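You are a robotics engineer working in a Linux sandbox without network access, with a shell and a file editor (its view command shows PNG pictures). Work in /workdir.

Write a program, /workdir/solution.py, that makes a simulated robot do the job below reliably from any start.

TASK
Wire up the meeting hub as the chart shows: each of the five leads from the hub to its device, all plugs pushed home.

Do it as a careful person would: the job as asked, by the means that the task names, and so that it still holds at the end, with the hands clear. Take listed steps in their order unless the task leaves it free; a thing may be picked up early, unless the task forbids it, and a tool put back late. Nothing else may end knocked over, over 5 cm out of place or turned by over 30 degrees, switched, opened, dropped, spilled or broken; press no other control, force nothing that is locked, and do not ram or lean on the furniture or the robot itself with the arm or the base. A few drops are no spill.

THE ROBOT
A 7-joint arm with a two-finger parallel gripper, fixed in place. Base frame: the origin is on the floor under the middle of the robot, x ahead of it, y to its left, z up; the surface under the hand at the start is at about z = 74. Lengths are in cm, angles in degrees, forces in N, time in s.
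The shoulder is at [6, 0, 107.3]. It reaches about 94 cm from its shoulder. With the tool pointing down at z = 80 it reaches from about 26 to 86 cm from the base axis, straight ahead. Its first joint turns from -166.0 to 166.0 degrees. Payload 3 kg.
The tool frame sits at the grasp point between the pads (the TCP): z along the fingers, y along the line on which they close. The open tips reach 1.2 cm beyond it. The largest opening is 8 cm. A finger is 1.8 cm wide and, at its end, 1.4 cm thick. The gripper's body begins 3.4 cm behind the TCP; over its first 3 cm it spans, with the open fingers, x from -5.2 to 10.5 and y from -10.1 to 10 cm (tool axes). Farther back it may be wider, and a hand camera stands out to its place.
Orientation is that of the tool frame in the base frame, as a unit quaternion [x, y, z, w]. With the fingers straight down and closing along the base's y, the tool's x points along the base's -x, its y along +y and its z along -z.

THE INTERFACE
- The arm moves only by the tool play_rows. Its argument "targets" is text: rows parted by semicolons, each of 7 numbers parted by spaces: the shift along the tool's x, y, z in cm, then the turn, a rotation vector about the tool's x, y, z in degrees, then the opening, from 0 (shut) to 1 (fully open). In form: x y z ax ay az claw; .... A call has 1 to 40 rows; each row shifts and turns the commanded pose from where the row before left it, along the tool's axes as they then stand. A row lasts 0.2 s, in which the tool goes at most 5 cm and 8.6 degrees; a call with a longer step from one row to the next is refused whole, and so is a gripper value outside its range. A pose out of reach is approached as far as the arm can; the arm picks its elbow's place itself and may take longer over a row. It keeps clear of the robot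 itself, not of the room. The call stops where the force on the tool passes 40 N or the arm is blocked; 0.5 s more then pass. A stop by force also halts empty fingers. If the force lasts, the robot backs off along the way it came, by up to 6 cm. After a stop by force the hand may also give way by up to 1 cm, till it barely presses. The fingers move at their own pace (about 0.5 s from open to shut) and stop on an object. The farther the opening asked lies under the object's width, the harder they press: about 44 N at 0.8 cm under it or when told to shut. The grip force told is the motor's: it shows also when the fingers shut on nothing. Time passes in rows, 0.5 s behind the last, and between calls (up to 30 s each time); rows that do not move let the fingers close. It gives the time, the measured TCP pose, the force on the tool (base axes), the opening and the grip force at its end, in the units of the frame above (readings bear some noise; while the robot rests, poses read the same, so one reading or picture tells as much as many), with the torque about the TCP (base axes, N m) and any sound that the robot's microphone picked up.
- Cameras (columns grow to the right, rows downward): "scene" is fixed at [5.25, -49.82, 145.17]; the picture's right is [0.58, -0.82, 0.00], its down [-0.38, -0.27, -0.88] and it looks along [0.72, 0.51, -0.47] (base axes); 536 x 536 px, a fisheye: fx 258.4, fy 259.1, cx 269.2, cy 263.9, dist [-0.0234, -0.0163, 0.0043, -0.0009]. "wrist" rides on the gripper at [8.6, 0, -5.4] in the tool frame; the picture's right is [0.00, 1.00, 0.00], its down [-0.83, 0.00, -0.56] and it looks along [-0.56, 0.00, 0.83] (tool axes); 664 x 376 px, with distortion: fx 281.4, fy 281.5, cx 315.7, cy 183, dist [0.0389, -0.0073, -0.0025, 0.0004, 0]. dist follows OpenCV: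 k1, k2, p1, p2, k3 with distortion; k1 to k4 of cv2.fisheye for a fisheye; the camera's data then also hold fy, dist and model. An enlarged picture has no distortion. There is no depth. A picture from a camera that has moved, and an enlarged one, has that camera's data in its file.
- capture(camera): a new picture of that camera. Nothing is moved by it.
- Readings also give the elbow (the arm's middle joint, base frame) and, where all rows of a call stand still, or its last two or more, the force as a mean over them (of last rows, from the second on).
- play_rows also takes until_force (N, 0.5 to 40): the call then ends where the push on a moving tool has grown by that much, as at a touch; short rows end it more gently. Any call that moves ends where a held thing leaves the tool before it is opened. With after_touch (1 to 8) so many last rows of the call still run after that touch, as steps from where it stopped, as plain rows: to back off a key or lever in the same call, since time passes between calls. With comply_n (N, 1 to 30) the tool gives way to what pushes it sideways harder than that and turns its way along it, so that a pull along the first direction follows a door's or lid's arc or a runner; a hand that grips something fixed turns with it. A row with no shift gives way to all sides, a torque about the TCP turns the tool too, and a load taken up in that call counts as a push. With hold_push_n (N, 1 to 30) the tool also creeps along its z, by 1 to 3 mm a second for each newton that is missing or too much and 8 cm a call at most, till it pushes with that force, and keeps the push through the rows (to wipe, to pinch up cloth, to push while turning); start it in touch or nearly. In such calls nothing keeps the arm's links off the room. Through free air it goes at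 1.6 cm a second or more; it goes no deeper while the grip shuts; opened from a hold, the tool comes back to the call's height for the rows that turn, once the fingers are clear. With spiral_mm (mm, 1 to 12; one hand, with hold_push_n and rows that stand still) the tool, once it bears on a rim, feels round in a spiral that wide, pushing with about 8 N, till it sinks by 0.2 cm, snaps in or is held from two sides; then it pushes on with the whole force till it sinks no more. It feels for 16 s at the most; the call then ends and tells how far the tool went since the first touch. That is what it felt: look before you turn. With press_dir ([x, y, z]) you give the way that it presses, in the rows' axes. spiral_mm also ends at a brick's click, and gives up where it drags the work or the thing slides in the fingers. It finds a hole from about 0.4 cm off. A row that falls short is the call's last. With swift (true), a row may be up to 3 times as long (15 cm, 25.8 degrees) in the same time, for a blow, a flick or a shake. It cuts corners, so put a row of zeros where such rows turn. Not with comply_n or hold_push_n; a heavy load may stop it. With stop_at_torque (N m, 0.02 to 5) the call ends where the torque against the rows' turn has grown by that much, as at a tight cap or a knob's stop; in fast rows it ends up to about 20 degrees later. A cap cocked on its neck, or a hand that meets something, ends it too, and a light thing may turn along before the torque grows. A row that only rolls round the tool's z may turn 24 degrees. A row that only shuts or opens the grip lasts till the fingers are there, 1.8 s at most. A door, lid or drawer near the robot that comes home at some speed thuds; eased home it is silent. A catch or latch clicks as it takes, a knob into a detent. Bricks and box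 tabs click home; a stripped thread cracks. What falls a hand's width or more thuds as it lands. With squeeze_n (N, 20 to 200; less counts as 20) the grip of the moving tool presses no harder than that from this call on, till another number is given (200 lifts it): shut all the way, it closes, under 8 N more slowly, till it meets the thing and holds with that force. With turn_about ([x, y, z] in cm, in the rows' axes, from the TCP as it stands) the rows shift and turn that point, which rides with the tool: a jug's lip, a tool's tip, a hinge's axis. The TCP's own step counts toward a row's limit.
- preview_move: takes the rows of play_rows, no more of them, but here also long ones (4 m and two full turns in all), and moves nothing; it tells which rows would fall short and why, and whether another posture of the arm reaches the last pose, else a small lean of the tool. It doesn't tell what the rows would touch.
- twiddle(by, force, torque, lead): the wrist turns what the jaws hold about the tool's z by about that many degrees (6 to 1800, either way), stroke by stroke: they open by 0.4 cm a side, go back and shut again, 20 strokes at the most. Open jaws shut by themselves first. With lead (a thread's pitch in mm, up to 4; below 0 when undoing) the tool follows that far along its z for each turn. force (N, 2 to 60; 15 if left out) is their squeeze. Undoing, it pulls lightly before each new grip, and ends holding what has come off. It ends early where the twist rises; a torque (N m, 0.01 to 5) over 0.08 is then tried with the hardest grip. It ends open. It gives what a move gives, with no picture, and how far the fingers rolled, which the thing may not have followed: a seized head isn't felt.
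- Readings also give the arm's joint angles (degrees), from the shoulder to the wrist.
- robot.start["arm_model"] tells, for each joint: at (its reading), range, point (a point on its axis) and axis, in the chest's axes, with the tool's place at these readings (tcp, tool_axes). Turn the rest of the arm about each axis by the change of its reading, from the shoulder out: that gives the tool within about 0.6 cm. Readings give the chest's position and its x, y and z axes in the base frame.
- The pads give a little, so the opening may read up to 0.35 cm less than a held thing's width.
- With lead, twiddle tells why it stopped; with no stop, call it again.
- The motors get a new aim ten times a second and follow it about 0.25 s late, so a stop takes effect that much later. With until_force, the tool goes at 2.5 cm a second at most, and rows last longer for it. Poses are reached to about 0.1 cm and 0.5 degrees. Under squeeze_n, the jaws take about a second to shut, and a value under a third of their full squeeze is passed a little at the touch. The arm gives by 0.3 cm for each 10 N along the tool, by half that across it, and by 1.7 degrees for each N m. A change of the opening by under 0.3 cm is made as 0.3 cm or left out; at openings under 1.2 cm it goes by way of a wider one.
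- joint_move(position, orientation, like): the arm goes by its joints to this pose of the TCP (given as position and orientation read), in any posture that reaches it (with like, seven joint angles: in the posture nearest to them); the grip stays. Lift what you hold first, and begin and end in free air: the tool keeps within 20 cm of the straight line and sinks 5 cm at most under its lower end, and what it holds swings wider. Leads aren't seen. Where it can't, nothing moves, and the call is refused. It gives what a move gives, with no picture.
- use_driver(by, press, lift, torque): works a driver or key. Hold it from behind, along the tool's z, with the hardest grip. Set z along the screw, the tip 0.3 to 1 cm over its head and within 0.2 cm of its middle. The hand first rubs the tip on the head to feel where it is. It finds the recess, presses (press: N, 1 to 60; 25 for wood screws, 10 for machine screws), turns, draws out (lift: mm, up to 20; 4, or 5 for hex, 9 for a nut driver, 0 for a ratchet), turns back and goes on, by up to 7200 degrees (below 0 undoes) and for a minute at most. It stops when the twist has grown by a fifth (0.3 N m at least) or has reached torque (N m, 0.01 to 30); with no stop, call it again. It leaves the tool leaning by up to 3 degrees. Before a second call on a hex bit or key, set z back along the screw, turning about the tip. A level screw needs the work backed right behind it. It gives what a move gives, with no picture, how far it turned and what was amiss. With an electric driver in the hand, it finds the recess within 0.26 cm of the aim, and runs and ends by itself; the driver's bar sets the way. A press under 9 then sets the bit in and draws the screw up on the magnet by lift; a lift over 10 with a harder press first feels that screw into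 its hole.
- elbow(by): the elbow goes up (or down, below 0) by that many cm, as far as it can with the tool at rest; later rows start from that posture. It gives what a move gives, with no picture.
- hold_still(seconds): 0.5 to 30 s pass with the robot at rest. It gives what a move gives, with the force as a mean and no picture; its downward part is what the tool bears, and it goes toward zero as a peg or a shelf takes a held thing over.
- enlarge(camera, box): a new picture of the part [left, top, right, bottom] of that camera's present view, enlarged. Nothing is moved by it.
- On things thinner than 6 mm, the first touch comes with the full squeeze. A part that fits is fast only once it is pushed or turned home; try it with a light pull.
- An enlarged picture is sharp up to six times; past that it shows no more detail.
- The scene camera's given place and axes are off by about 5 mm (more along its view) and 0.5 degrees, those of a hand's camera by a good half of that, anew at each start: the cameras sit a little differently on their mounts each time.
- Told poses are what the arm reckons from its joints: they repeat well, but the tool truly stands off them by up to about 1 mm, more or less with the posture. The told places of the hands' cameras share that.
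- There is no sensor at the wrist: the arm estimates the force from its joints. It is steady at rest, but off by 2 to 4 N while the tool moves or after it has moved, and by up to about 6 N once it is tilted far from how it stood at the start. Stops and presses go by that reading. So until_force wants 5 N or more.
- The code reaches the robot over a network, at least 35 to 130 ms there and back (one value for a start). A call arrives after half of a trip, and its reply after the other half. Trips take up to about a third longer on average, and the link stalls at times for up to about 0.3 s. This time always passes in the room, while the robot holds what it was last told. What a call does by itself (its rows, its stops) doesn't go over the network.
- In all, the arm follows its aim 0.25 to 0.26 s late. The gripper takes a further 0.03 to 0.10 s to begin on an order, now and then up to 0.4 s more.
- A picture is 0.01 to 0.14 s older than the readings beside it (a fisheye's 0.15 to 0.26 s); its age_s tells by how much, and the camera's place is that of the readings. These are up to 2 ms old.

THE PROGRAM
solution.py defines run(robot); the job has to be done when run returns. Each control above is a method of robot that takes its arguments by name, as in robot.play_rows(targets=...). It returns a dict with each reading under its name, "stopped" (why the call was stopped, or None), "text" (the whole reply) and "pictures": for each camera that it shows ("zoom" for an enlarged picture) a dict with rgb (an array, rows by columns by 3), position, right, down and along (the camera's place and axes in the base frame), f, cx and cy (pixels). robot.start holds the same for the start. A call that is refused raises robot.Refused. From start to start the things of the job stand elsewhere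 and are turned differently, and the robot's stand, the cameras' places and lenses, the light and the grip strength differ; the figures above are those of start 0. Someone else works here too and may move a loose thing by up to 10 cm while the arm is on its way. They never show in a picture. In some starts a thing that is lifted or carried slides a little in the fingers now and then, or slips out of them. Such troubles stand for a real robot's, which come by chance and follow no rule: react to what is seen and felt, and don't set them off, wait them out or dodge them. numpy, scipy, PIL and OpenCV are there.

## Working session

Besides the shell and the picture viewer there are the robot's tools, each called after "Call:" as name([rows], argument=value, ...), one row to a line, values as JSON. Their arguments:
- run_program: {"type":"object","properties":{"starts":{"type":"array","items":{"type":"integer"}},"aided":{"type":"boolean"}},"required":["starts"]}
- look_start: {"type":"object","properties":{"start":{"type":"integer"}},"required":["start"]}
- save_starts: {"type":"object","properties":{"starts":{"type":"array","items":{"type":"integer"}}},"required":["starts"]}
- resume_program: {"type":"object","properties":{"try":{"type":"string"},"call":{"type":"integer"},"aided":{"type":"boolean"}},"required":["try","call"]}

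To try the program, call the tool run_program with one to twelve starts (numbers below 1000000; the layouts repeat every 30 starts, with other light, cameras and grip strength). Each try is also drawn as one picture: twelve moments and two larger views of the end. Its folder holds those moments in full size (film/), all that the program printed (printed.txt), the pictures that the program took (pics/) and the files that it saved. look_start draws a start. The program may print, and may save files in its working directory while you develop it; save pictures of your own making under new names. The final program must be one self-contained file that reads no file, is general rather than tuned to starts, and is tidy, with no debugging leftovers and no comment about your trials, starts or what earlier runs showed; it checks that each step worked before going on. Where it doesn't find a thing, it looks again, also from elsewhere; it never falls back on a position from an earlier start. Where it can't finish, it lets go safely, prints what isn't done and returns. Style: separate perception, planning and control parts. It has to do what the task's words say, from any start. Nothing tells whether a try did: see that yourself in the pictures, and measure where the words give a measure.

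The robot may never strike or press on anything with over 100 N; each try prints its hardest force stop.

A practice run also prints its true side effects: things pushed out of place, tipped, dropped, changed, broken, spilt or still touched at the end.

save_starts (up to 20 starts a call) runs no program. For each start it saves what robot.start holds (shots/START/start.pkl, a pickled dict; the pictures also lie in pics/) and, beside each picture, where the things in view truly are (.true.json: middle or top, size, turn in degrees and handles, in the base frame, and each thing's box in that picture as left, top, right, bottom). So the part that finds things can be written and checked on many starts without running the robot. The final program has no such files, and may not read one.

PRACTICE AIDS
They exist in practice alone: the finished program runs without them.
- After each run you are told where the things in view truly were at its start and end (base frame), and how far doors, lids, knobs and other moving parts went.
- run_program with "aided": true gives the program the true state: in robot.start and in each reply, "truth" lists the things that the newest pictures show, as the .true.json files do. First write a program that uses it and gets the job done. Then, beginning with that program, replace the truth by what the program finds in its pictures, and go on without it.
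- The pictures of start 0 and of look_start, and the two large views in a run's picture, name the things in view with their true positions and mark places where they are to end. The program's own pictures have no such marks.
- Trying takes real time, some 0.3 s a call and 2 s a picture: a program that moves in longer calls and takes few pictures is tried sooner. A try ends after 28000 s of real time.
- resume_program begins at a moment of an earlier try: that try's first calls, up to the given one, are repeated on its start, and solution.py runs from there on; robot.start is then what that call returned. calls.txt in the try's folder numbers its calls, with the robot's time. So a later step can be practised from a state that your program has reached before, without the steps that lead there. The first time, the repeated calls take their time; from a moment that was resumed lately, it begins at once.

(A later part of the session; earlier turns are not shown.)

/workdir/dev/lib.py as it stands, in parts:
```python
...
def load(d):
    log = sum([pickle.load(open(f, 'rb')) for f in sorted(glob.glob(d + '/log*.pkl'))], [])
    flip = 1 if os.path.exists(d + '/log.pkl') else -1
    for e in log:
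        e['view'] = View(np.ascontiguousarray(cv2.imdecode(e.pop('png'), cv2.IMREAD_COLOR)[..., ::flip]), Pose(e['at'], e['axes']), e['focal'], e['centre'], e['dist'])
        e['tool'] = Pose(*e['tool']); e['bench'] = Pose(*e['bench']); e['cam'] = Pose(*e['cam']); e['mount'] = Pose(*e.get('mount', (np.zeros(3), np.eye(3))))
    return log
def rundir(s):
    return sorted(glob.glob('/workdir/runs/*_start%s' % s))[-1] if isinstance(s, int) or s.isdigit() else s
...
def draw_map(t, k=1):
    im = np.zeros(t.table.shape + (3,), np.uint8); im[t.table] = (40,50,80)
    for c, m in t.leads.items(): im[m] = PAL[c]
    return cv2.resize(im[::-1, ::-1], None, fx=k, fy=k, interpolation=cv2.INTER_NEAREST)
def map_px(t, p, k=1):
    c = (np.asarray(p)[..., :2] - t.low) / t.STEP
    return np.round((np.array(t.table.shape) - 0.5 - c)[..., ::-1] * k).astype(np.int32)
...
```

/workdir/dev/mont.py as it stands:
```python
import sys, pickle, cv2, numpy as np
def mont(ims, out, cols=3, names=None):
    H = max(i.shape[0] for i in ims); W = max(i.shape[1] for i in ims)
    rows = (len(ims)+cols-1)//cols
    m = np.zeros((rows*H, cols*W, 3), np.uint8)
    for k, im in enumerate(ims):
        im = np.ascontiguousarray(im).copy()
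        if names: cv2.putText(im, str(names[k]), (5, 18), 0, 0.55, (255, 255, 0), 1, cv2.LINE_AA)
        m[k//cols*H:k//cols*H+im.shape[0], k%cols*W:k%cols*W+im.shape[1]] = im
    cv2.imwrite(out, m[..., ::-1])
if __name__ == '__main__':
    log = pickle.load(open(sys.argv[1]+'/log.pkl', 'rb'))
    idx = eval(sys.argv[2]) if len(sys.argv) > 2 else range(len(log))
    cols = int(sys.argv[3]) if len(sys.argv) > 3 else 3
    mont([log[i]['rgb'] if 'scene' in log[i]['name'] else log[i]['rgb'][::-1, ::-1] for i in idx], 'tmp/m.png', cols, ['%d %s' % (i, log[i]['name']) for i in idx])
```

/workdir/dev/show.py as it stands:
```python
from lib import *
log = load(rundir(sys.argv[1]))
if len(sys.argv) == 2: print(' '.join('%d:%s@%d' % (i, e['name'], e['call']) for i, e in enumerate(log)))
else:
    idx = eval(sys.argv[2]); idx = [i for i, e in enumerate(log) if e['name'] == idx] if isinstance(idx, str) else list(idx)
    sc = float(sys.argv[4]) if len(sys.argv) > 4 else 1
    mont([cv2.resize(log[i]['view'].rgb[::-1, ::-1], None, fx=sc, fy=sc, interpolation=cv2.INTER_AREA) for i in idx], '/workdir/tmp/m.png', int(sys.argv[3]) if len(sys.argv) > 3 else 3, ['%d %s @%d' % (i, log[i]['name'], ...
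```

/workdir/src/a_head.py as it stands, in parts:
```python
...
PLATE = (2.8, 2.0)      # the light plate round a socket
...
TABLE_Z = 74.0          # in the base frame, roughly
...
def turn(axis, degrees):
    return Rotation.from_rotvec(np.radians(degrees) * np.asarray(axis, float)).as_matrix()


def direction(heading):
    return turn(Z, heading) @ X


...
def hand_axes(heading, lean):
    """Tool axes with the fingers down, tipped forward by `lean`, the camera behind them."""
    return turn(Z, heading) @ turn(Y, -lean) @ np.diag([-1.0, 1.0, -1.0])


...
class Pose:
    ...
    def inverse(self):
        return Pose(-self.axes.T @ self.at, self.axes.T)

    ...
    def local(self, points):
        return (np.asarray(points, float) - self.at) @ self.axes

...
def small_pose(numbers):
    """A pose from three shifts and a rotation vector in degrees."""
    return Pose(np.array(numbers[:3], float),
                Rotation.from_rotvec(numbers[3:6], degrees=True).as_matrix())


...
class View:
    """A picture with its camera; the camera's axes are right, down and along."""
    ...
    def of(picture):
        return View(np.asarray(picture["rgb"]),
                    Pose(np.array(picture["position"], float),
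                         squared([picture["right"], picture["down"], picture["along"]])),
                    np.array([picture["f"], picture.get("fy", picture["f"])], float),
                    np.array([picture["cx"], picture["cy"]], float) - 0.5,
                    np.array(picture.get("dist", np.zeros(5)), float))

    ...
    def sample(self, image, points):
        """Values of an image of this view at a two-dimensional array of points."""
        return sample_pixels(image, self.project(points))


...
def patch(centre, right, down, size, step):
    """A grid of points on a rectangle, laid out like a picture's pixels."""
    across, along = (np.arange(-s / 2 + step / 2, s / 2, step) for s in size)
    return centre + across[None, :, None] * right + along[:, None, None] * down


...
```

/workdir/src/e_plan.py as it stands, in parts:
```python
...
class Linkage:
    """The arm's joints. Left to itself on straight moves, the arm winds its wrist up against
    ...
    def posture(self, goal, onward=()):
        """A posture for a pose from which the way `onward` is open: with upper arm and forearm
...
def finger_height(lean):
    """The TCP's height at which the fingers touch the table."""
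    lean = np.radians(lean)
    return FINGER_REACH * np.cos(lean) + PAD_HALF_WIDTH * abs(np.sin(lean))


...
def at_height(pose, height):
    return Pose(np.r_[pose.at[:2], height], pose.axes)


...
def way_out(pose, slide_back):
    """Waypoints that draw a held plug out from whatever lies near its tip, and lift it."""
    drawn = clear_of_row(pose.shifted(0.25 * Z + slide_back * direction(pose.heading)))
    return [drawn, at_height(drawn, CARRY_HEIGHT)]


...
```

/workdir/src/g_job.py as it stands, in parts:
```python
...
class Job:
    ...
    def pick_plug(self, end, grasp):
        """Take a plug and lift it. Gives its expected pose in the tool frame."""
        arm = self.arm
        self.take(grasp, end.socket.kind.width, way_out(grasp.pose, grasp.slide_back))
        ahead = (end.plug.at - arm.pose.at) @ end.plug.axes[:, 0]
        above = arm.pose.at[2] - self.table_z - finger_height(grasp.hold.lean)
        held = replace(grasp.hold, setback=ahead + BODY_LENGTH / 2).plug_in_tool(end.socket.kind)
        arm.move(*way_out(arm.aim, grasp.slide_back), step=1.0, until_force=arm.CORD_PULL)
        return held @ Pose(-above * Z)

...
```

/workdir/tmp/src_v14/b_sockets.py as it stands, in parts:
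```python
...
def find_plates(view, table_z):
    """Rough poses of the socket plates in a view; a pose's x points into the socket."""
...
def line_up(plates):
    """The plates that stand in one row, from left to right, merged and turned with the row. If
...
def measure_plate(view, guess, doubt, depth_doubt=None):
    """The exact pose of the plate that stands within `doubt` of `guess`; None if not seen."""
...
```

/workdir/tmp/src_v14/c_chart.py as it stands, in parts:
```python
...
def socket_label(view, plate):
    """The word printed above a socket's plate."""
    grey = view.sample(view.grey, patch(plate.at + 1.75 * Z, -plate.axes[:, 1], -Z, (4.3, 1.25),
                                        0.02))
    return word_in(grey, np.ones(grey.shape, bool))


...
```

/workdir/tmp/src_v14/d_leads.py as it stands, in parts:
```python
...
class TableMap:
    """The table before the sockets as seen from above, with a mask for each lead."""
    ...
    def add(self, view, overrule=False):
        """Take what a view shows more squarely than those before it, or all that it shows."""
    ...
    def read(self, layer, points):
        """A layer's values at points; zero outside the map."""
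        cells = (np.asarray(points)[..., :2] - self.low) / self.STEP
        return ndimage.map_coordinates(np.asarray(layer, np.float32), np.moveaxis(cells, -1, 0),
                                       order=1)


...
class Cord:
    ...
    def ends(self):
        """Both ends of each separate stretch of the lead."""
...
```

```bash
cd /workdir; ls runs | tail -5; cat runs/016_start199/notes.txt; ls runs/016_start181; tail -12 runs/016_start199/replies.txt | cut -c1-330; free -g; df -h /workdir /tmp | cat; nproc
```

```text
015_start0
016_start181
016_start199
016_start200
016_start210
[22 26s] mount 40 [ 0.06 -0.32 -0.27] [-0.04 -0.08  0.29] 0.007
[46 44s] wall 35 cpu 2
notes.txt
pics
printed.txt
replies.txt
solution.py
23 joint_move {'position': [50.80346108660653, 37.37160150811152, 85.78906755771794], 'like': [60.10594871901456, 23.006544349749653, -19.660412315098373, 129.21483787500785, -16.218428818200618, 16.1824900830188, 57.46381865184592], 'orientation': [-0.003346281245771373, 0.9876826719900481, 0.000529998882279991, 0.1564335672213
25 joint_move {'position': [50.935576354088084, 22.419688641966637, 85.78906755771794], 'like': [55.0309764511175, 14.144345301569379, -28.63041366025344, 146.46722658496896, -16.791701287531403, 5.2620298686557625, 44.18260468852643], 'orientation': [-0.003346281245771373, 0.9876826719900481, 0.000529998882279991, 0.15643356722
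27 joint_move {'position': [50.98297136260784, 8.723868294232826, 85.78906755771794], 'like': [36.18769511721025, 8.79655405369246, -25.00557714899665, 155.80691433028423, -6.281845267746247, -1.4517186107572437, 17.906944550355167], 'orientation': [-0.003346281245771373, 0.9876826719900481, 0.000529998882279991, 0.1564335672213
29 joint_move {'position': [51.07775419030486, 4.3357354741817575, 85.78906755771794], 'like': [19.505757055626034, 7.6937049176297885, -13.893428379422616, 156.95446115865784, -2.994441842438171, -2.345394248569833, 8.621237149263271], 'orientation': [-0.003346281245771373, 0.9876826719900481, 0.000529998882279991, 0.1564335672
31 joint_move {'position': [51.11209276642604, -0.08032678722327091, 85.78906755771794], 'like': [-1.5910407139833918, 7.305951987515936, 1.479191272988022, 157.32290556605338, 0.30294703281976465, -2.6219959612121184, -0.8689470284512757], 'orientation': [-0.003346281245771373, 0.9876826719900481, 0.000529998882279991, 0.156433
33 joint_move {'position': [51.09417557675154, -4.477578054861271, 85.78906755771794], 'like': [-22.210593211342548, 7.809241098448066, 16.400295343735948, 156.88054055384424, 3.5623913048843407, -2.2607665163159214, -10.290072557887514], 'orientation': [-0.003346281245771373, 0.9876826719900481, 0.000529998882279991, 0.15643356
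35 joint_move {'position': [51.16229983664918, -8.92517820319227, 85.78906755771794], 'like': [-37.615219012579914, 9.123637920894636, 26.243462269312317, 155.37683505702157, 6.964223446873981, -1.165119781852127, -19.674022756000376], 'orientation': [-0.003346281245771373, 0.9876826719900481, 0.000529998882279991, 0.15643356722
37 joint_move {'position': [51.24012508012233, -19.67849051186193, 85.78906755771794], 'like': [-53.21967159356806, 13.240246234241809, 29.840005641469507, 148.34365427712808, 15.68439773680408, 3.934773867785201, -40.88708955189268], 'orientation': [-0.003346281245771373, 0.9876826719900481, 0.000529998882279991, 0.156433567221
39 joint_move {'position': [51.268809416506144, -30.20436585570839, 85.78906755771794], 'like': [-57.230192482227494, 18.58161084375709, 23.23802193836853, 137.63625160319862, 17.621774750024898, 11.116653549639716, -53.302891217995366], 'orientation': [-0.003346281245771373, 0.9876826719900481, 0.000529998882279991, 0.156433567
41 joint_move {'position': [51.334566690355025, -41.49912816246719, 85.78906755771794], 'like': [-60.66381487807707, 26.74562255680015, 17.507197550834384, 122.202503355055, 14.960615014402777, 20.169396761762, -59.719995626547124], 'orientation': [-0.003346281245771373, 0.9876826719900481, 0.000529998882279991, 0.15643356722138
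43 joint_move {'position': [53.142423838566856, -43.02837318717325, 86.97068976678189], 'like': [-48.75398232076139, 29.05641552105503, 5.6417316132929844, 110.87657330684667, 7.001679634171395, 36.29947423599751, -64.83276841224222], 'orientation': [-0.1335583156131376, 0.9885829306140009, 0.009339307219371883, 0.06912845267960
45 joint_move {'position': [53.144661929124354, -39.94840977788941, 86.97068976678189], 'like': [-44.09410137410821, 25.382309466345777, 3.495456627219671, 118.07846315408682, 4.179364557288517, 29.480493290972042, -29.95163884698977], 'orientation': [0.12685666373977114, 0.9894652198210908, -0.008870682069112111, 0.069190148351
               total        used        free      shared  buff/cache   available
Mem:               3           0           3           0           0           3
Swap:              0           0           0
Filesystem      Size  Used Avail Use% Mounted on
/dev/vda        252G  2.0G   80G   3% /
/dev/vda        252G  2.0G   80G   3% /
2
```

```bash
cd /workdir; for s in 181 200 210; do echo == $s; tail -3 runs/016_start$s/notes.txt | cut -c1-200; tail -3 runs/016_start$s/printed.txt | cut -c1-300; wc -l runs/016_start$s/replies.txt; done; sed -i "s/if a != 'targets'/if a not in ('targets', 'position', 'orientation', 'like')/" dev/tail.py; cd dev; python show.py 199 "[0,1,2,-4,-3,-2,-1]" 4 0.45
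```

```text
== 181
[377 538s] push -3.31 [-8.7 -0.9  2.4] []
[378 539s] push -3.01 [-14.8  -4.1   2.8] []
[379 540s] push -2.8 [-19.   -4.3   3.4] ['heard: snap']
Trouble with the red lead at the hub: stopped in row 4: the force on the tool changed by as much as was asked
287 runs/016_start181/replies.txt
== 200
[923 1370s] seated orange [0.06 0.01 0.02] 0.88 [ 0.  38.2  0. ]
[925 1371s] seated white [0.02 0.17 0.02] 0.84 [ 6.6 12.7  7.1]
[927 1374s] seated yellow [0.07 0.02 0.02] 0.9 [ 0. 32.  0.]
Trouble with the green lead at the hub: stopped in row 9: the force on the tool changed by as much as was asked
Trouble with the green lead at its device: joint_move was refused: it found no way there; nothing moved
Trouble with the green lead at its device: joint_move was refused: it found no way there; nothing moved
703 runs/016_start200/replies.txt
== 210
[243 343s] push -3.06 [-11.2  -0.9   1.2] []
[244 344s] push -2.73 [-13.9  -0.8   2. ] []
[245 345s] push -2.52 [-19.9  -0.7   3.6] ['heard: snap']
184 runs/016_start210/replies.txt
```

View /workdir/tmp/m.png

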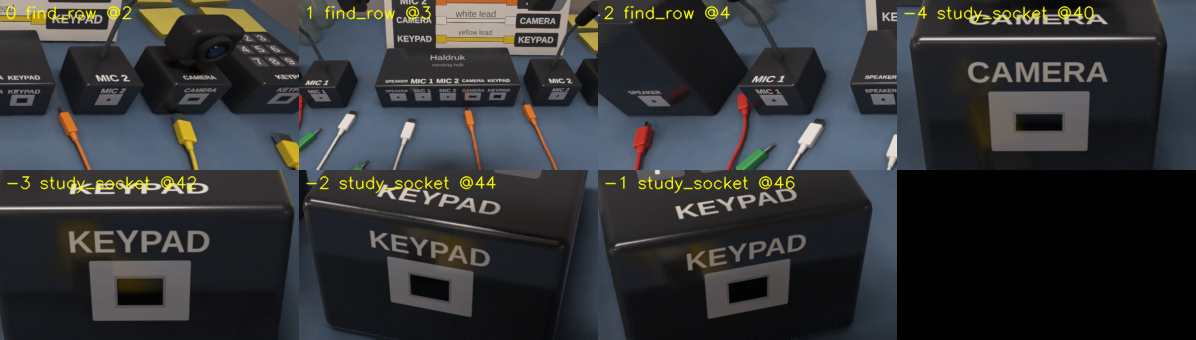

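```bash
cd /workdir && for d in 014_start180 014_start194 016_start181 016_start200 016_start210; do echo == $d $(ls runs/$d/pics 2>/dev/null | wc -l) $(stat -c %y runs/$d/replies.txt runs/$d/solution.py | cut -c12-19); tail -2 runs/$d/replies.txt | sed -e "s/{'position.*} //" | cut -c1-200; done; dmesg 2>/dev/null | tail -8 | cut -c1-200; free -m; ps aux --sort=-rss | head -5 | cut -c1-200; uptime
```

```text
== 014_start180 0 18:19:48 18:09:04
372 play_rows {} 6 | t: 467.4 | position: [44.63, 58.59, 96.28] | wrist_force: [-1.1, -0.3, -0.9] | gripper_width: 8.0 | grip_force: 0.0 | joint angles: [27.5, 43.4, 37.3, 78.9, -15.5, 71.4, 63.5] | j
373 elbow {'by': 15} 1 | t: 468.9 | position: [44.66, 58.59, 96.31] | wrist_force: [-0.2, 1.1, -2.4] | gripper_width: 8.0 | grip_force: 0.0 | joint angles: [47.1, 37.7, 9.6, 79.2, 4.0, 70.1, 53.2] | o
== 014_start194 0 18:10:47 18:09:05
103 preview_move {} 1 | every row is in reach
104 play_rows {} 6 | t: 112.2 | position: [0.91, 70.01, 95.65] | wrist_force: [-0.5, 1.0, 0.5] | gripper_width: 8.01 | grip_force: 0.0 | joint angles: [86.4, 39.1, 7.6, 77.3, 4.3, 72.0, 46.3] | joints
== 016_start181 216 07:47:48 07:34:34
390 joint_move 1 | t: 553.6 | position: [49.56, -14.33, 96.24] | wrist_force: [1.4, -1.4, 0.9] | gripper_width: 7.97 | grip_force: 0.1 | joint angles: [5.2, -0.6, -22.2, 134.5, -4.4, 57.6, -14.1]
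392 joint_move 1 | t: 555.9 | position: [49.56, -33.5, 96.21] | wrist_force: [1.9, -0.3, 1.2] | gripper_width: 7.97 | grip_force: 0.0 | joint angles: [-33.1, 12.7, -2.5, 117.2, -7.5, 60.0, -31.5]
== 016_start200 476 08:07:12 07:34:35
939 joint_move 1 | t: 1390.5 | position: [15.96, 59.66, 97.79] | wrist_force: [2.0, 1.5, -0.5] | gripper_width: 7.94 | grip_force: 0.1 | joint angles: [76.3, 21.6, 2.4, 101.4, 7.2, 68.8, 30.3]
940 joint_move 1 | t: 1391.8 | position: [30.61, 49.78, 99.88] | wrist_force: [0.8, 0.6, -1.5] | gripper_width: 7.94 | grip_force: 0.1 | joint angles: [64.6, 14.1, -2.5, 108.6, 5.4, 72.6, 14.9]
== 016_start210 158 07:41:51 07:34:35
258 joint_move 1 | t: 361.6 | position: [44.77, 58.14, 95.47] | wrist_force: [0.2, -1.6, 0.4] | gripper_width: 8.0 | grip_force: 0.0 | joint angles: [49.6, 37.6, 5.8, 80.2, 6.4, 69.5, 51.5]
260 joint_move 1 | t: 363.6 | position: [58.53, 36.58, 99.65] | wrist_force: [-0.6, -1.5, 0.8] | gripper_width: 8.0 | grip_force: 0.1 | joint angles: [29.3, 27.9, 3.8, 88.6, 7.2, 76.9, 30.0]
               total        used        free      shared  buff/cache   available
Mem:            3984         295        3598          13         311        3688
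Swap:              0           0           0
USER       PID %CPU %MEM    VSZ   RSS TTY      STAT START   TIME COMMAND
root         1  0.2  0.3  64776 12872 ?        S<Ll 07:23   1:30 /process_api --firecracker-init --addr 0.0.0.0:2024 --max-ws-buffer-size 32768 --block-local-connections --log-vsock-port 5002 --contro
agent     1362  0.0  0.1   5872  4800 ?        Ss   07:28   0:00 bash /dev/fd/3
agent     2747  0.0  0.1   7112  4224 ?        R    19:57   0:00 ps aux --sort=-rss
 19:57:23 up 12:33,  0 users,  load average: 0.04, 0.01, 0.00
```

```bash
cd /workdir/dev && cat > t12.py <<'E'
from lib import *
np.set_printoptions(suppress=True, linewidth=200)
log = load(rundir('199'))
plates = sum([find_plates(e['view'], TABLE_Z) for e in log if e['name'] == 'find_row'], [])
row = line_up(plates); b = log[-1]['bench']
print(np.array([b.local(p.at) for p in row]).round(2).T, b.heading)
st = [e for e in log if e['name'] == 'study_socket']
for i, e in enumerate(st):
    g = Pose(b.local(row[min(i, 9)].at)); p = measure_plate(e['view'], g, 1.3)
    print(i, p and (p.at - g.at).round(2), p and socket_label(e['view'], p) is not None)
E
python t12.py
```

```text
[[ -0.02   0.01  -0.04   0.03   0.03  -0.02   0.02   0.03  -0.02  -0.03]
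 [ 40.56  25.61  11.93   7.54   3.12  -1.28  -5.72 -16.48 -27.   -38.3 ]
 [  3.2    3.2    3.2    3.2    3.2    3.2    3.2    3.2    3.2    3.2 ]] 0.38823614972308923
0 [-0.32  0.1   0.06] True
1 [-0.43  0.05  0.06] True
2 [-0.55  0.03  0.05] True
3 [-0.63  0.01  0.08] True
4 [-0.66  0.03  0.03] True
5 [-0.6   0.04  0.02] True
6 [-0.7   0.08  0.07] True
7 [-0.81  0.14  0.05] True
8 [-0.83  0.15  0.04] True
9 None None
10 None None
11 None None
```

```bash
cd /workdir && grep -v "push\|fit\|chart" runs/016_start200/notes.txt | cut -c1-150 | sed -e 's/Hold(lean=//; s/setback=//; s/, cost=.*//' | head -150
```

```text
[20 20s] mount 40 [ 0.36  0.03 -0.53] [0.21 0.03 0.09] 0.013
[40 34s] bench [43.33 53.05 74.18] 44.98 [1.000e-01 7.879e+01 4.000e-02]
[58 57s] END the orange lead at its device [ -4.1 -19.3   0.6] 17 0
[58 57s] grasp 30 1.0 open 2.8 gap 0.0 back 7 28, 2.85
[68 73s] grip 1.1 [ 0.04  0.02 -0.09] [ 1.3 -0.2  0.1] [9.2, 43.1, 22.8, 128.2, -8.5, -11.3, -30.4]
[79 91s] plate [-0.    0.06 -0.02] [47.3, 28.0, -2.7, 138.5, -4.3, -14.6, 4.7]
[79 91s] held [ 0.03 -0.01  0.05] [-0.1 -0.1  0.2] 1.1
[82 99s] in [-0.37 -0.04 -0.06] [ 0.3 -2.4 -0.1] [] [35.1, 37.6, 2.5, 127.7, -10.1, -13.2, 2.2]
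[103 124s] END the orange lead at the hub [-7.5 -8.8  0.6] 6 0
[103 124s] grasp 105 1.0 open 2.8 gap 0.0 back 7 15, 2.1
[113 139s] grip 1.1 [ 0.01  0.   -0.06] [ 1.1 -0.1 -0.6] [44.5, 34.8, 2.3, 131.4, -0.9, -1.4, -4.3]
[120 152s] plate [ 0.03 -0.04  0.01] [56.7, 27.0, -3.6, 130.3, -4.9, 7.8, 13.4]
[120 152s] held [ 0.   -0.02  0.05] [-0.3  0.9 -0.3] 1.1
[123 160s] in [-0.4   0.02 -0.07] [ 2.5 -0.2 -1.9] [] [62.8, 37.7, -4.8, 118.0, -5.2, 9.2, 19.1]
[144 186s] END the red lead at the hub [-7.1 21.4  0.6] 29 0
[144 186s] grasp 75 1.0 open 2.8 gap 0.0 back 7 15, 2.1
[154 200s] grip 1.1 [-0.04  0.01 -0.07] [ 0.9 -1.1 -0.9] [74.6, 43.0, 0.1, 112.6, -1.7, 9.5, 2.8]
[161 212s] plate [ 0.04  0.04 -0.02] [77.4, 32.1, -9.0, 120.5, -5.8, 14.2, 30.7]
[161 212s] held [ 0.03 -0.01  0.05] [-0.3  0.7  0.2] 1.1
[164 220s] in [-0.33 -0.05 -0.1 ] [ 2.8 -1.5 -1.4] [] [68.1, 39.0, -6.2, 115.5, -5.1, 10.7, 23.7]
[183 243s] END the white lead at its device [-10.6  -4.    0.5] -28 0
[183 243s] grasp 42 0.0 open 3.3 gap 0.0 back 2 28, 2.85
[190 254s] grip 1.6 [ 0.02 -0.02 -0.1 ] [ 2.3 -2.7  1. ] [94.1, 41.5, -32.3, 139.1, 7.9, -12.9, 46.9]
[201 278s] plate [ 0.01 -0.04 -0.03] [-2.7, 33.9, 24.5, 130.0, -1.2, -6.2, -28.8]
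[201 278s] held [-0.07 -0.09 -0.08] [ 0.3 -2.3  0.7] 1.6
[204 286s] in [-0.03 -0.02  0.01] [ 0.6 -2.4 -0.5] [] [16.0, 39.2, 14.0, 122.6, 2.5, -5.5, -22.6]
[223 308s] END the red lead at its device [-12.3  31.2   0.6] 37 0
[223 308s] grasp 42 1.0 open 2.8 gap 0.0 back 7 28, 2.85
[230 320s] grip 1.1 [ 0.01  0.01 -0.06] [ 1.8 -0.6 -0.4] [86.5, 45.2, -2.7, 116.9, -3.4, -10.0, 6.4]
[240 335s] plate [-0.04 -0.05 -0.04] [102.7, 38.6, -28.0, 120.8, -3.2, 1.7, 41.7]
[240 335s] held [ 0.04 -0.01  0.05] [-0.1  0.4  0.1] 1.1
[243 343s] in [-0.4   0.08 -0.04] [ 3.1 -0.6 -1. ] [] [100.5, 50.4, -24.7, 104.0, -1.2, 6.7, 43.9]
[264 368s] END the white lead at the hub [-9.6  9.5  0.5] 49 0
[264 368s] grasp 84 2.0 open 3.3 gap 0.5 back 2 15, 2.1
[271 379s] grip 1.56 [0.05 0.03 0.16] [ 3.1 -1.7  3.7] [52.4, 35.8, 12.3, 127.3, 7.1, 4.5, -39.4]
[278 393s] plate [ 0.01 -0.   -0.02] [51.6, 25.5, -2.5, 131.4, -0.7, 8.3, 5.2]
[278 393s] held [-0.07 -0.02 -0.14] [-0.3 -4.7 -1.2] 1.56
[281 401s] in [-0.19  0.03 -0.05] [-5.9 -0.9 -0.9] [] [56.5, 36.0, -2.3, 116.0, -1.0, 18.3, 10.5]
[301 425s] END the green lead at its device [-11.3  10.1   0.6] 0 0
[301 425s] grasp 0 None
[301 425s] grasp 0 None
[301 425s] drag 6.7 [-18.2  10.2   1.2] 0 [-20.2  25.4   1.2] -60
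[307 436s] grip 0.3 [ 0.01  0.01 -0.07] [ 2.5 -2.  -0.7] [69.4, 30.0, 0.4, 133.7, -1.4, 16.1, 26.1]
[325 463s] END the green lead at its device [-14.9  20.6   0.6] -20 0
[325 463s] grasp 42 1.0 open 2.8 gap 0.0 back 7 28, 2.85
[332 476s] grip 1.1 [ 0.05  0.01 -0.09] [ 2.4 -0.4  0.6] [121.8, 45.7, -37.5, 127.2, -5.3, 3.6, 76.0]
[342 495s] plate [-0.07  0.01 -0.02] [105.9, 47.6, -23.2, 98.8, -11.3, 17.0, 58.2]
[342 495s] held [ 0.   -0.02  0.08] [-0.7 -3.1 -0. ] 1.1
[342 495s] TROUBLE the plug is held too short for this socket
[362 520s] visit a place is out of reach
[367 527s] END the green lead at its device [-5.5 34.8  0.6] 20 0
[367 527s] grasp 0 None
[367 527s] grasp 0 None
[367 527s] drag 3.7 [-9.2 33.5  1.2] 20 [-16.2  34.8   1.2] 0
[373 538s] grip 0.3 [-0.03  0.05 -0.05] [ 2.5 -2.3  0.4] [84.7, 53.6, -0.6, 85.0, 0.7, 41.7, 18.4]
[390 560s] END the yellow lead at its device [ -0.3 -43.9   0.5] None 0
[390 560s] grasp 0 None
[390 560s] grasp 0 None
[390 560s] drag 5.7 [ -6.2 -44.6   1.2] 4 [-16.  -43.9   1.2] 0
[400 577s] grip 0.3 [-0.02 -0.07 -0.03] [ 1.  -1.  -1.2] [13.4, 47.6, 1.6, 96.9, -1.8, 35.5, -33.1]
[420 606s] END the yellow lead at its device [ -1.9 -44.1   0.6] 6 0
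[420 606s] grasp 24 1.0 open 3.1 gap 0.0 back 7 28, 2.85
[430 623s] grip 1.41 [ 0.    0.04 -0.07] [ 2.5 -0.8 -0.7] [-8.6, 52.0, 25.2, 106.1, 4.7, 4.7, -51.3]
[441 637s] plate [-0.01 -0.03 -0.07] [-12.8, 39.4, 27.2, 118.6, 6.4, 3.1, -45.9]
[441 637s] held [-0.   -0.03  0.01] [-0.  -0.9  0.2] 1.41
[445 645s] in [-0.2   0.03  0.01] [-4.9  0.6 -1.1] [] [0.4, 44.2, 20.7, 114.6, 6.9, -0.3, -39.5]
[464 668s] END the green lead at the hub [-15.5  -7.2   0.6] -63 0
[464 668s] grasp 21 1.5 open 2.8 gap 0.0 back 7 15, 1.7
[470 680s] grip 1.1 [ 0.04  0.04 -0.1 ] [ 1.8 -2.5  0. ] [75.7, 30.6, -23.3, 139.1, -19.4, 8.9, 93.3]
[471 684s] TROUBLE stopped in row 9: the force on the tool changed by as much as was asked
[488 707s] END the green lead at the hub [-19.8  -5.2   0.6] -72 0
[488 707s] grasp 21 1.8 open 2.3 gap 0.0 back 7 15, 1.7
[494 719s] grip 1.1 [-0.02 -0.04 -0.09] [ 1.1 -1.7  1.6] [86.0, 28.6, -28.2, 145.3, -12.1, 8.7, 100.0]
[495 723s] TROUBLE stopped in row 9: the force on the tool changed by as much as was asked
[511 745s] END the yellow lead at the hub [ -0.5 -31.9   0.5] None 0
[511 745s] grasp 0 None
[511 745s] grasp 0 None
[511 745s] drag 7.2 [ -7.3 -29.2   1.2] -19 [-17.7 -31.9   1.2] 0
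[521 759s] grip 0.3 [-0.03 -0.02 -0.04] [ 2.5 -1.5 -0.4] [27.8, 38.7, -0.5, 115.1, 0.7, 26.3, 0.6]
[541 789s] END the yellow lead at the hub [ -3.5 -32.9   0.6] -1 0
[541 789s] grasp 33 1.8 open 3.1 gap 0.0 back 7 28, 2.85
[551 805s] grip 1.41 [-0.03 -0.02 -0.07] [ 1.7 -2.1  0.9] [4.9, 44.8, 17.7, 121.4, -3.5, -9.7, -25.1]
[560 825s] plate [-0.02 -0.02 -0.05] [45.3, 28.0, -1.9, 138.6, -5.7, -14.6, 4.6]
[560 825s] held [ 0.04 -0.02  0.04] [0.2 0.  0.4] 1.41
[565 835s] in [-0.36  0.03 -0.01] [ 0.7 -1.7  1.5] [] [56.4, 37.5, -5.7, 128.0, 0.8, -13.1, 6.8]
[585 858s] END the green lead at its device [-12.4  35.3   0.6] 20 0
[585 858s] grasp 0 None
[585 858s] grasp 0 None
[585 858s] drag 3.7 [-16.   34.1   1.2] 19 [-21.7  30.    1.2] 30
[591 869s] grip 0.3 [ 0.03 -0.02 -0.06] [ 2.8 -0.6 -1.7] [86.3, 46.5, 2.1, 99.1, -2.8, 34.4, 25.9]
[610 896s] END the green lead at its device [-18.4  31.7   0.6] 19 0
[610 896s] grasp 0 None
[610 896s] grasp 0 None
[610 896s] drag 3.7 [-22.   30.5   1.2] 17 [-20.7  23.3   1.2] 75
[616 909s] grip 0.3 [ 0.04  0.   -0.05] [2.6 1.5 1.9] [88.3, 38.4, 1.4, 115.7, -2.0, 25.9, 29.1]
[635 935s] END the green lead at its device [-17.8  25.5   0.6] 14 0
[635 935s] grasp 0 None
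[635 935s] grasp 0 None
[635 935s] drag 3.7 [-21.5  24.6   1.2] 12 [-22.1  33.1   1.2] -60
[641 948s] grip 0.3 [ 0.04 -0.06 -0.05] [ 0.8 -1.4  0.6] [83.3, 34.6, 1.5, 123.6, -1.8, 21.8, 28.9]
[660 976s] END the green lead at its device [-18.5  31.2   0.6] -13 0
[660 976s] grasp 42 1.0 open 2.8 gap 0.0 back 7 28, 2.85
[662 978s] TROUBLE joint_move was refused: it found no way there; nothing moved
[678 996s] END the green lead at its device [-18.5  31.2   0.6] -13 0
[678 996s] grasp 42 1.0 open 2.8 gap 0.0 back 7 28, 2.85
[680 999s] TROUBLE joint_move was refused: it found no way there; nothing moved
[696 1019s] END the green lead at its device [-18.5  31.2   0.6] -13 1
[696 1019s] grasp 63 1.0 open 2.8 gap 0.0 back 7 0, 1.5
[702 1031s] grip 1.1 [ 0.02  0.05 -0.08] [ 1.6 -0.9 -1.1] [87.3, 41.8, 0.7, 108.6, -1.1, 29.6, 56.9]
[726 1068s] END the green lead at its device [-12.9  33.8   0.6] 0 0
[726 1068s] grasp 0 None
[726 1068s] grasp 0 None
[726 1068s] drag 3.7 [-16.8  33.8   1.2] 0 [-22.2  39.2   1.2] -30
[732 1080s] grip 0.3 [ 0.04  0.02 -0.04] [1.8 1.1 0.7] [88.2, 45.5, 0.5, 101.1, -0.6, 33.3, 44.0]
[750 1102s] END the green lead at the hub [-20.8  -0.4   0.6] -63 1
[750 1102s] grasp 21 3.7 open 2.8 gap 0.5 back 7 20, 1.2
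[757 1116s] grip 1.1 [ 0.03 -0.04 -0.13] [ 2.4 -1.   2.4] [99.9, 30.0, -35.5, 145.6, -21.1, 8.5, 107.5]
[784 1156s] END the green lead at the hub [-13.5   8.5   0.6] 22 0
[784 1156s] grasp 0 None
[784 1156s] grasp 0 None
[784 1156s] drag 12.2 [-25.3   7.7   1.2] -18 [-22.1  23.4   1.2] -60
[790 1166s] grip 0.3 [ 0.   -0.02 -0.09] [ 1.2 -2.1 -0.4] [69.6, 24.1, 0.9, 147.6, -2.0, 8.3, 45.0]
[810 1198s] END the green lead at its device [-17.7  39.    0.6] -17 0
[810 1198s] grasp 42 1.0 open 2.8 gap 0.0 back 7 28, 2.85
[817 1211s] grip 1.1 [ 0.02  0.02 -0.05] [ 2.2 -3.9  0.3] [119.4, 51.0, -25.1, 101.2, -18.9, 24.6, 92.7]
[826 1227s] plate [-0.04 -0.05 -0.05] [105.9, 47.5, -23.3, 99.1, -11.9, 16.5, 58.5]
[826 1227s] held [ 0.02 -0.02  0.05] [-0.2 -0.1 -0.2] 1.1
[829 1235s] in [-0.38  0.02  0.  ] [ 0.9  0.4 -1.9] [] [101.0, 62.2, -19.0, 74.8, -9.3, 25.9, 57.3]
[849 1259s] END the green lead at the hub [-21.6  10.9   0.6] -44 0
[849 1259s] grasp 0 None
[849 1259s] grasp 0 None
[849 1259s] drag 7.7 [-26.   17.2   1.2] -82 [-21.6  34.6   1.2] -90
[855 1272s] grip 0.3 [ 0.03  0.02 -0.08] [ 1.  -0.8 -0.6] [95.6, 28.1, -10.4, 138.9, 19.8, 14.1, 104.5]
[874 1303s] END the green lead at the hub [-20.2  26.7   0.6] -68 0
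[874 1303s] grasp 105 1.2 open 2.8 gap 0.0 back 7 15, 2.1
[880 1316s] grip 1.1 [-0.02 -0.02 -0.07] [ 2.7 -1.4  1.1] [120.1, 44.4, -30.5, 113.4, 13.7, 34.7, 107.4]
[888 1335s] plate [ 0.06  0.05 -0.  ] [81.2, 34.3, -9.3, 115.9, -6.8, 17.3, 35.5]
[888 1335s] held [-0.02 -0.01  0.03] [-0.4  0.5 -0.6] 1.1
[891 1342s] in [-0.28 -0.02 -0.09] [ 1.1 -1.3 -0.9] [] [72.3, 40.7, -6.8, 111.5, -6.1, 13.9, 28.5]
[897 1350s] visit a place is out of reach
[897 1350s] visit a place is out of reach
[903 1357s] seated green [ 0.06 -0.03 -0.01] 0.86 [ 0.  22.4  0. ]
[903 1357s] visit a place is out of reach
[905 1358s] seated red [ 0.03 -0.03 -0.01] 0.91 [ 0.  39.5  0. ]
[909 1361s] seated green [ 0.14 -0.01  0.01] 0.88 [ 0. 19.  0.]
[911 1363s] seated red [-0.03  0.   -0.02] 0.88 [ 0.  34.5  0. ]
[913 1364s] seated orange [0. 0. 0.] 0.0 [0. 0. 0.]
[915 1365s] seated orange [0. 0. 0.] 0.0 [0. 0. 0.]
[917 1366s] seated white [-0.07 -0.02  0.  ] 0.49 [7.2 7.4 7.4]
[919 1367s] seated white [-0.51 -0.02  0.02] 0.43 [7.2 7.3 7.4]
```

```bash
cd /workdir/dev && cat >> t12.py <<'E'
ims = []
for e in st[8:]:
    view = e['view']; guess = Pose(b.local(row[9 if e is not st[8] else 8].at)); doubt = 1.3
    right, step, border = -guess.axes[:, 1], 0.05, 0.2
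    grey = view.sample(view.grey, patch(guess.at, right, -Z, np.add(PLATE, 2 * (doubt + border)), step))
    model = np.pad(np.ones([round(s / step) for s in PLATE[::-1]], np.float32), round(border / step))
    match = cv2.matchTemplate(np.sqrt(grey), model, cv2.TM_CCOEFF_NORMED)
    print(np.array(cv2.minMaxLoc(match)[3]) * step - doubt, match.max(), match[:, 23].round(2))
E
python t12.py | tail -9
```

```text
11 None None
[-0.1   0.45] 0.45378664 [-0.   -0.03 -0.15 -0.21 -0.21 -0.16 -0.03  0.08  0.16  0.22  0.27  0.3   0.31  0.33  0.34  0.35  0.35  0.31  0.25  0.18  0.1   0.06  0.02  0.01 -0.   -0.    0.01  0.03  0.04  0.05  0.11  0.17  0.24
  0.3   0.37  0.45  0.45  0.45  0.37  0.29  0.27  0.25  0.23  0.21  0.18  0.17  0.15  0.13  0.12  0.1   0.09  0.09  0.12]
[-0.15 -0.5 ] 0.33663496 [-0.05 -0.04 -0.11 -0.18 -0.16 -0.1   0.03  0.17  0.22  0.24  0.25  0.26  0.28  0.29  0.31  0.32  0.34  0.29  0.24  0.19  0.15  0.15  0.16  0.11  0.05 -0.   -0.05 -0.04 -0.03 -0.03 -0.02  0.02  0.06
  0.11  0.19  0.27  0.29  0.29  0.27  0.19  0.16  0.14  0.12  0.11  0.09  0.07  0.06  0.05  0.05  0.07  0.09  0.1   0.1 ]
[ 0.35 -0.65] 0.3796495 [-0.12 -0.09 -0.06 -0.03 -0.08 -0.16 -0.17 -0.17 -0.11  0.03  0.13  0.21  0.28  0.28  0.26  0.23  0.21  0.19  0.18  0.17  0.16  0.13  0.08  0.04  0.01 -0.    0.01  0.01 -0.03 -0.07 -0.1  -0.13 -0.11
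 -0.12 -0.12 -0.1  -0.06 -0.02  0.03  0.08  0.12  0.13  0.14  0.11  0.06  0.05  0.04  0.03  0.02  0.01 -0.   -0.01 -0.02]
[-0.9 -0.7] 0.35711935 [-0.23 -0.19 -0.15 -0.11 -0.07 -0.05 -0.03 -0.    0.04  0.12  0.19  0.24  0.29  0.27  0.26  0.25  0.25  0.24  0.24  0.24  0.23  0.18  0.13  0.1   0.07  0.07  0.07  0.05  0.   -0.04 -0.08 -0.09 -0.07
 -0.07 -0.06 -0.02  0.01  0.06  0.1   0.17  0.19  0.2   0.21  0.15  0.13  0.11  0.1   0.09  0.07  0.06  0.04  0.04  0.03]
```

```bash
cd /workdir && ls runs/016_start200/pics | sed -n '1,6p;250,256p' | tr '\n' ' '; cat dev/mont.py; cat > dev/pics.py <<'E'
# montage of a run's pictures by call number (from pics/), usage: pics.py start "calls" cols scale
from lib import *
import re
d = rundir(sys.argv[1])
moves = {int(l.split()[0]) for l in open(d + '/replies.txt')}
files = sorted(f for f in glob.glob(d + '/pics/*.png') if not os.path.basename(f).startswith('000'))
calls = [c for c in range(1, max(moves) + 3) if c not in moves][:len(files)]
want = eval(sys.argv[2]); sc = float(sys.argv[4])
idx = [int(np.argmin(np.abs(np.array(calls) - w))) for w in want]
mont([cv2.resize(cv2.imread(files[i])[::-1, ::-1, ::-1], None, fx=sc, fy=sc, interpolation=cv2.INTER_AREA) for i in idx], '/workdir/tmp/m.png', int(sys.argv[3]), ['@%d' % calls[i] for i in idx])
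E
cd dev; python pics.py 200 "[51,294,457,464,481,488,504,743,777]" 3 0.75
```

```text
000_scene.json 000_scene.png 000_wrist.json 000_wrist.png 002_zoom.json 002_zoom.png 528_wrist.png 530_wrist.json 530_wrist.png 532_wrist.json 532_wrist.png 534_wrist.json 534_wrist.png import sys, pickle, cv2, numpy as np
def mont(ims, out, cols=3, names=None):
    H = max(i.shape[0] for i in ims); W = max(i.shape[1] for i in ims)
    rows = (len(ims)+cols-1)//cols
    m = np.zeros((rows*H, cols*W, 3), np.uint8)
    for k, im in enumerate(ims):
        im = np.ascontiguousarray(im).copy()
        if names: cv2.putText(im, str(names[k]), (5, 18), 0, 0.55, (255, 255, 0), 1, cv2.LINE_AA)
        m[k//cols*H:k//cols*H+im.shape[0], k%cols*W:k%cols*W+im.shape[1]] = im
    cv2.imwrite(out, m[..., ::-1])
if __name__ == '__main__':
    log = pickle.load(open(sys.argv[1]+'/log.pkl', 'rb'))
    idx = eval(sys.argv[2]) if len(sys.argv) > 2 else range(len(log))
    cols = int(sys.argv[3]) if len(sys.argv) > 3 else 3
    mont([log[i]['rgb'] if 'scene' in log[i]['name'] else log[i]['rgb'][::-1, ::-1] for i in idx], 'tmp/m.png', cols, ['%d %s' % (i, log[i]['name']) for i in idx])
```

View /workdir/tmp/m.png

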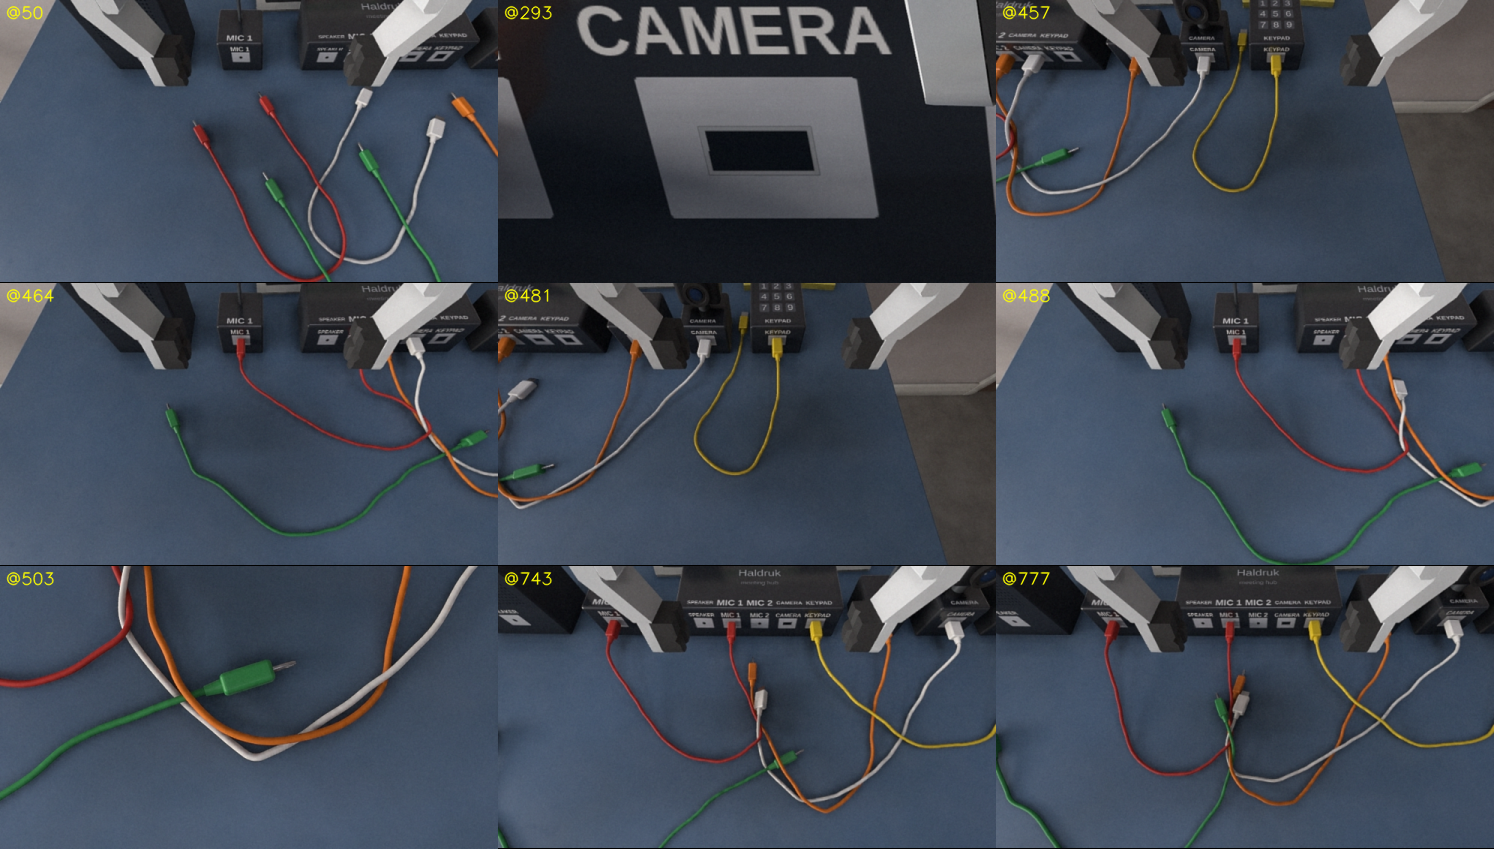

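```bash
cd /workdir/dev && cat >> lib.py <<'E'
import re, json
def nums(s): return [float(v) for v in re.findall(r'-?\d+\.?\d*(?:e[-+]\d+)?', s)]
class Run:
    """Views of a run from its pics/ folder."""
    def __init__(s, d):
        s.d = d = rundir(d); s.notes = open(d + '/notes.txt').read().splitlines()
        m = nums(next(l for l in s.notes if 'mount' in l).split('mount')[1]); s.mount = small_pose(m[1:7])
        b = nums(next(l for l in s.notes if 'bench' in l).split('bench')[1]); s.bench = Pose(np.array(b[:3]), turn(Z, b[3]))
        s.files = {int(os.path.basename(f).split('_')[0]): f for f in glob.glob(d + '/pics/*.png')}
        s.calls = sorted(s.files)
    def before(s, c): return max(k for k in s.calls if k <= c)
    def view(s, c):
        f = s.files[s.before(c)]; p = json.load(open(f[:-3] + 'json')); p['rgb'] = np.ascontiguousarray(cv2.imread(f)[..., ::-1])
        v = View.of(p); return replace(v, camera=s.bench.inverse() @ v.camera @ s.mount)
    def table(s, c):
        """The map after the close look at call c."""
        i = s.calls.index(s.before(c)); t = TableMap(-60, 63)
        for k in s.calls[i - 5:i]: t.add(s.view(k))
        t.add(s.view(c), overrule=True); return t
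E
cat > pics.py <<'E'
from lib import *
r = Run(sys.argv[1]); want = [r.before(c) for c in eval(sys.argv[2])]; sc = float(sys.argv[4])
mont([cv2.resize(r.view(c).rgb[::-1, ::-1], None, fx=sc, fy=sc, interpolation=cv2.INTER_AREA) for c in want], '/workdir/tmp/m.png', int(sys.argv[3]), ['@%d' % c for c in want])
E
cat > ends.py <<'E'
# close looks with their masks: ends.py start "calls"
from lib import *
r = Run(sys.argv[1]); ims = []; names = []
for l in r.notes:
    if ' END ' in l and int(l[1:].split()[0]) in eval(sys.argv[2]):
        c = int(l[1:].split()[0]); p = np.array(nums(l.split('[')[2])[:3]); t = r.table(c); v = r.view(c)
        rgb = cv2.resize(v.sample(v.rgb, t.points)[::-1, ::-1], None, fx=2, fy=2); m = draw_map(t, 2)
        u, w = map_px(t, p, 2); cut = lambda im: np.pad(im, ((120, 120), (120, 120), (0, 0)))[w + 20:w + 240, u:u + 240]
        ims.append(np.vstack([cut(rgb), cut(m)])); names.append(c)
mont(ims, '/workdir/tmp/m.png', min(6, len(ims)), names)
E
python ends.py 200 "(58,144,301,367,464,585)"; cat > k6.py <<'E'
from lib import *
np.set_printoptions(suppress=True, linewidth=200)
s = pickle.load(open('/workdir/shots/20/start.pkl', 'rb')); r = Run('200')
L = Linkage(s); L.chest = r.bench.inverse() @ L.chest
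g = Pose(np.array([-18.5, 31.2, finger_height(28)]) - 1.35 * direction(-13), hand_axes(-13, 28))
print(L.posture(at_height(g, 7), [g, *way_out(g, 7)]).round(), L.posture(at_height(g, 7)).round())
E
python k6.py; awk '$1>=659 && $1<=663' ../runs/016_start200/replies.txt | sed -e "s/{'position.*} //" | cut -c1-220
```

```text
[128.  39. -37. 121. -14.  15.  82.] [128.  39. -37. 121. -14.  15.  82.]
659 joint_move 1 | t: 975.8 | position: [9.58, 63.14, 99.88] | wrist_force: [2.4, -0.5, -1.2] | gripper_width: 7.94 | grip_force: 0.0 | joint angles: [81.8, 25.8, 2.5, 91.7, 9.1, 75.3, 35.9]
661 joint_move 1 | t: 977.9 | position: [8.32, 62.18, 90.57] | wrist_force: [1.4, 0.2, 0.0] | gripper_width: 7.94 | grip_force: 0.0 | joint angles: [103.6, 24.2, -15.5, 113.2, 1.2, 40.8, 49.9]
663 play_rows {} 3 | t: 979.2 | position: [8.31, 62.19, 90.56] | wrist_force: [1.5, 0.2, 0.1] | mean force: [1.56, 0.21, 0.07] | gripper_width: 7.94 | grip_force: 0.0 | joint angles: [103.6, 24.2, -15.5, 113.2, 1.2, 40.9
```

View /workdir/tmp/m.png

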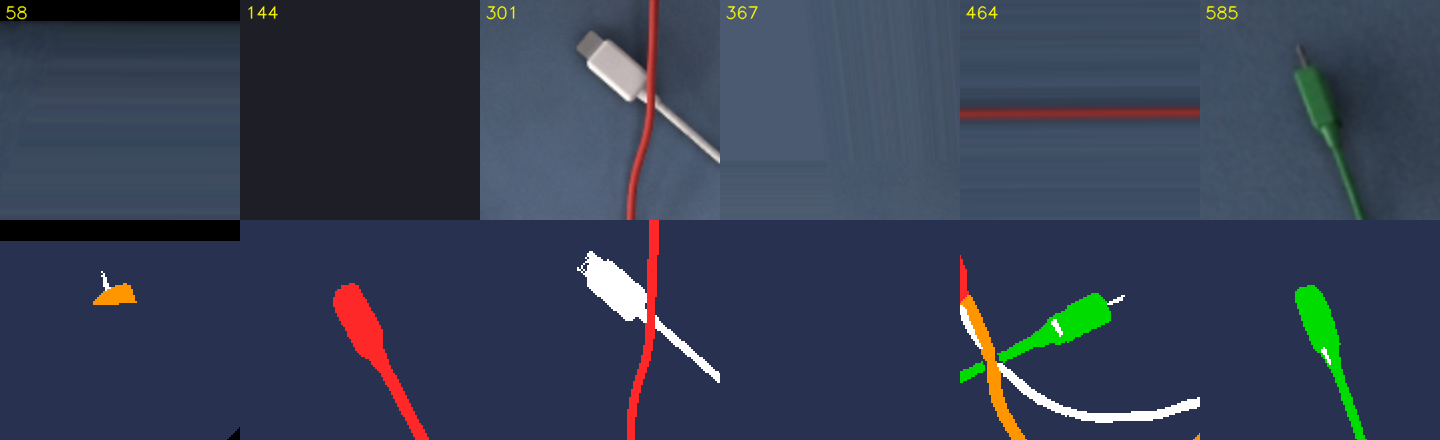

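```bash
cd /workdir && ls runs/016_start200/pics | grep png | sed 's/_\(.\).*/\1/' | head -60 | tr '\n' ' '; echo; python - <<'E'
moves = {int(l.split()[0]) for l in open('runs/016_start200/replies.txt')}
c=[c for c in range(1, max(moves)+2) if c not in moves]; print(len(c), c[:58])
E
ls runs/016_start200/pics | tail -2; stat -c '%y %n' runs/016_start200/pics/{000_wrist,002_zoom}.png runs/016_start200/pics/$(ls runs/016_start200/pics | tail -1) runs/016_start200/*.txt runs/016_start210/pics/002_zoom.png runs/016_start210/pics/$(ls runs/016_start210/pics | tail -1) runs/016_start210/*.txt runs/016_start181/pics/002_zoom.png runs/016_start181/pics/$(ls runs/016_start181/pics | tail -1)
```

```text
000s 000w 002z 003z 004z 006z 009z 011z 013z 016z 018z 021z 023z 025z 028z 030z 032z 034z 036z 039z 041z 043z 045z 049w 050z 055w 057w 060w 062w 064w 067z 088z 091z 092z 1000w 1003z 108w 111w 113w 115w 118w 121z 138z 140z 141z 156w 158w 161w 163w 165w 168z 185z 187z 188z 201w 203w 206w 208w 210w 212z 
238 [2, 3, 4, 6, 8, 10, 12, 14, 16, 18, 20, 22, 24, 26, 28, 30, 32, 34, 36, 38, 40, 43, 44, 48, 50, 52, 54, 56, 58, 75, 78, 79, 92, 94, 96, 98, 100, 103, 117, 119, 120, 133, 135, 137, 139, 141, 144, 158, 160, 161, 173, 175, 177, 179, 181, 183, 197, 200]
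998_wrist.json
998_wrist.png
1970-01-01 00:00:00.000000000 +0000 runs/016_start200/pics/000_wrist.png
1970-01-01 00:00:00.000000000 +0000 runs/016_start200/pics/002_zoom.png
1970-01-01 00:00:00.000000000 +0000 runs/016_start200/pics/998_wrist.png
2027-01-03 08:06:58.350460330 +0000 runs/016_start200/notes.txt
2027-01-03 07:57:26.410432987 +0000 runs/016_start200/printed.txt
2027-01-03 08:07:12.494461006 +0000 runs/016_start200/replies.txt
1970-01-01 00:00:00.000000000 +0000 runs/016_start210/pics/002_zoom.png
1970-01-01 00:00:00.000000000 +0000 runs/016_start210/pics/299_zoom.png
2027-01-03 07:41:37.030387601 +0000 runs/016_start210/notes.txt
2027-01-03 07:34:35.634367456 +0000 runs/016_start210/printed.txt
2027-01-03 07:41:51.616102426 +0000 runs/016_start210/replies.txt
1970-01-01 00:00:00.000000000 +0000 runs/016_start181/pics/002_zoom.png
1970-01-01 00:00:00.000000000 +0000 runs/016_start181/pics/438_wrist.png
```

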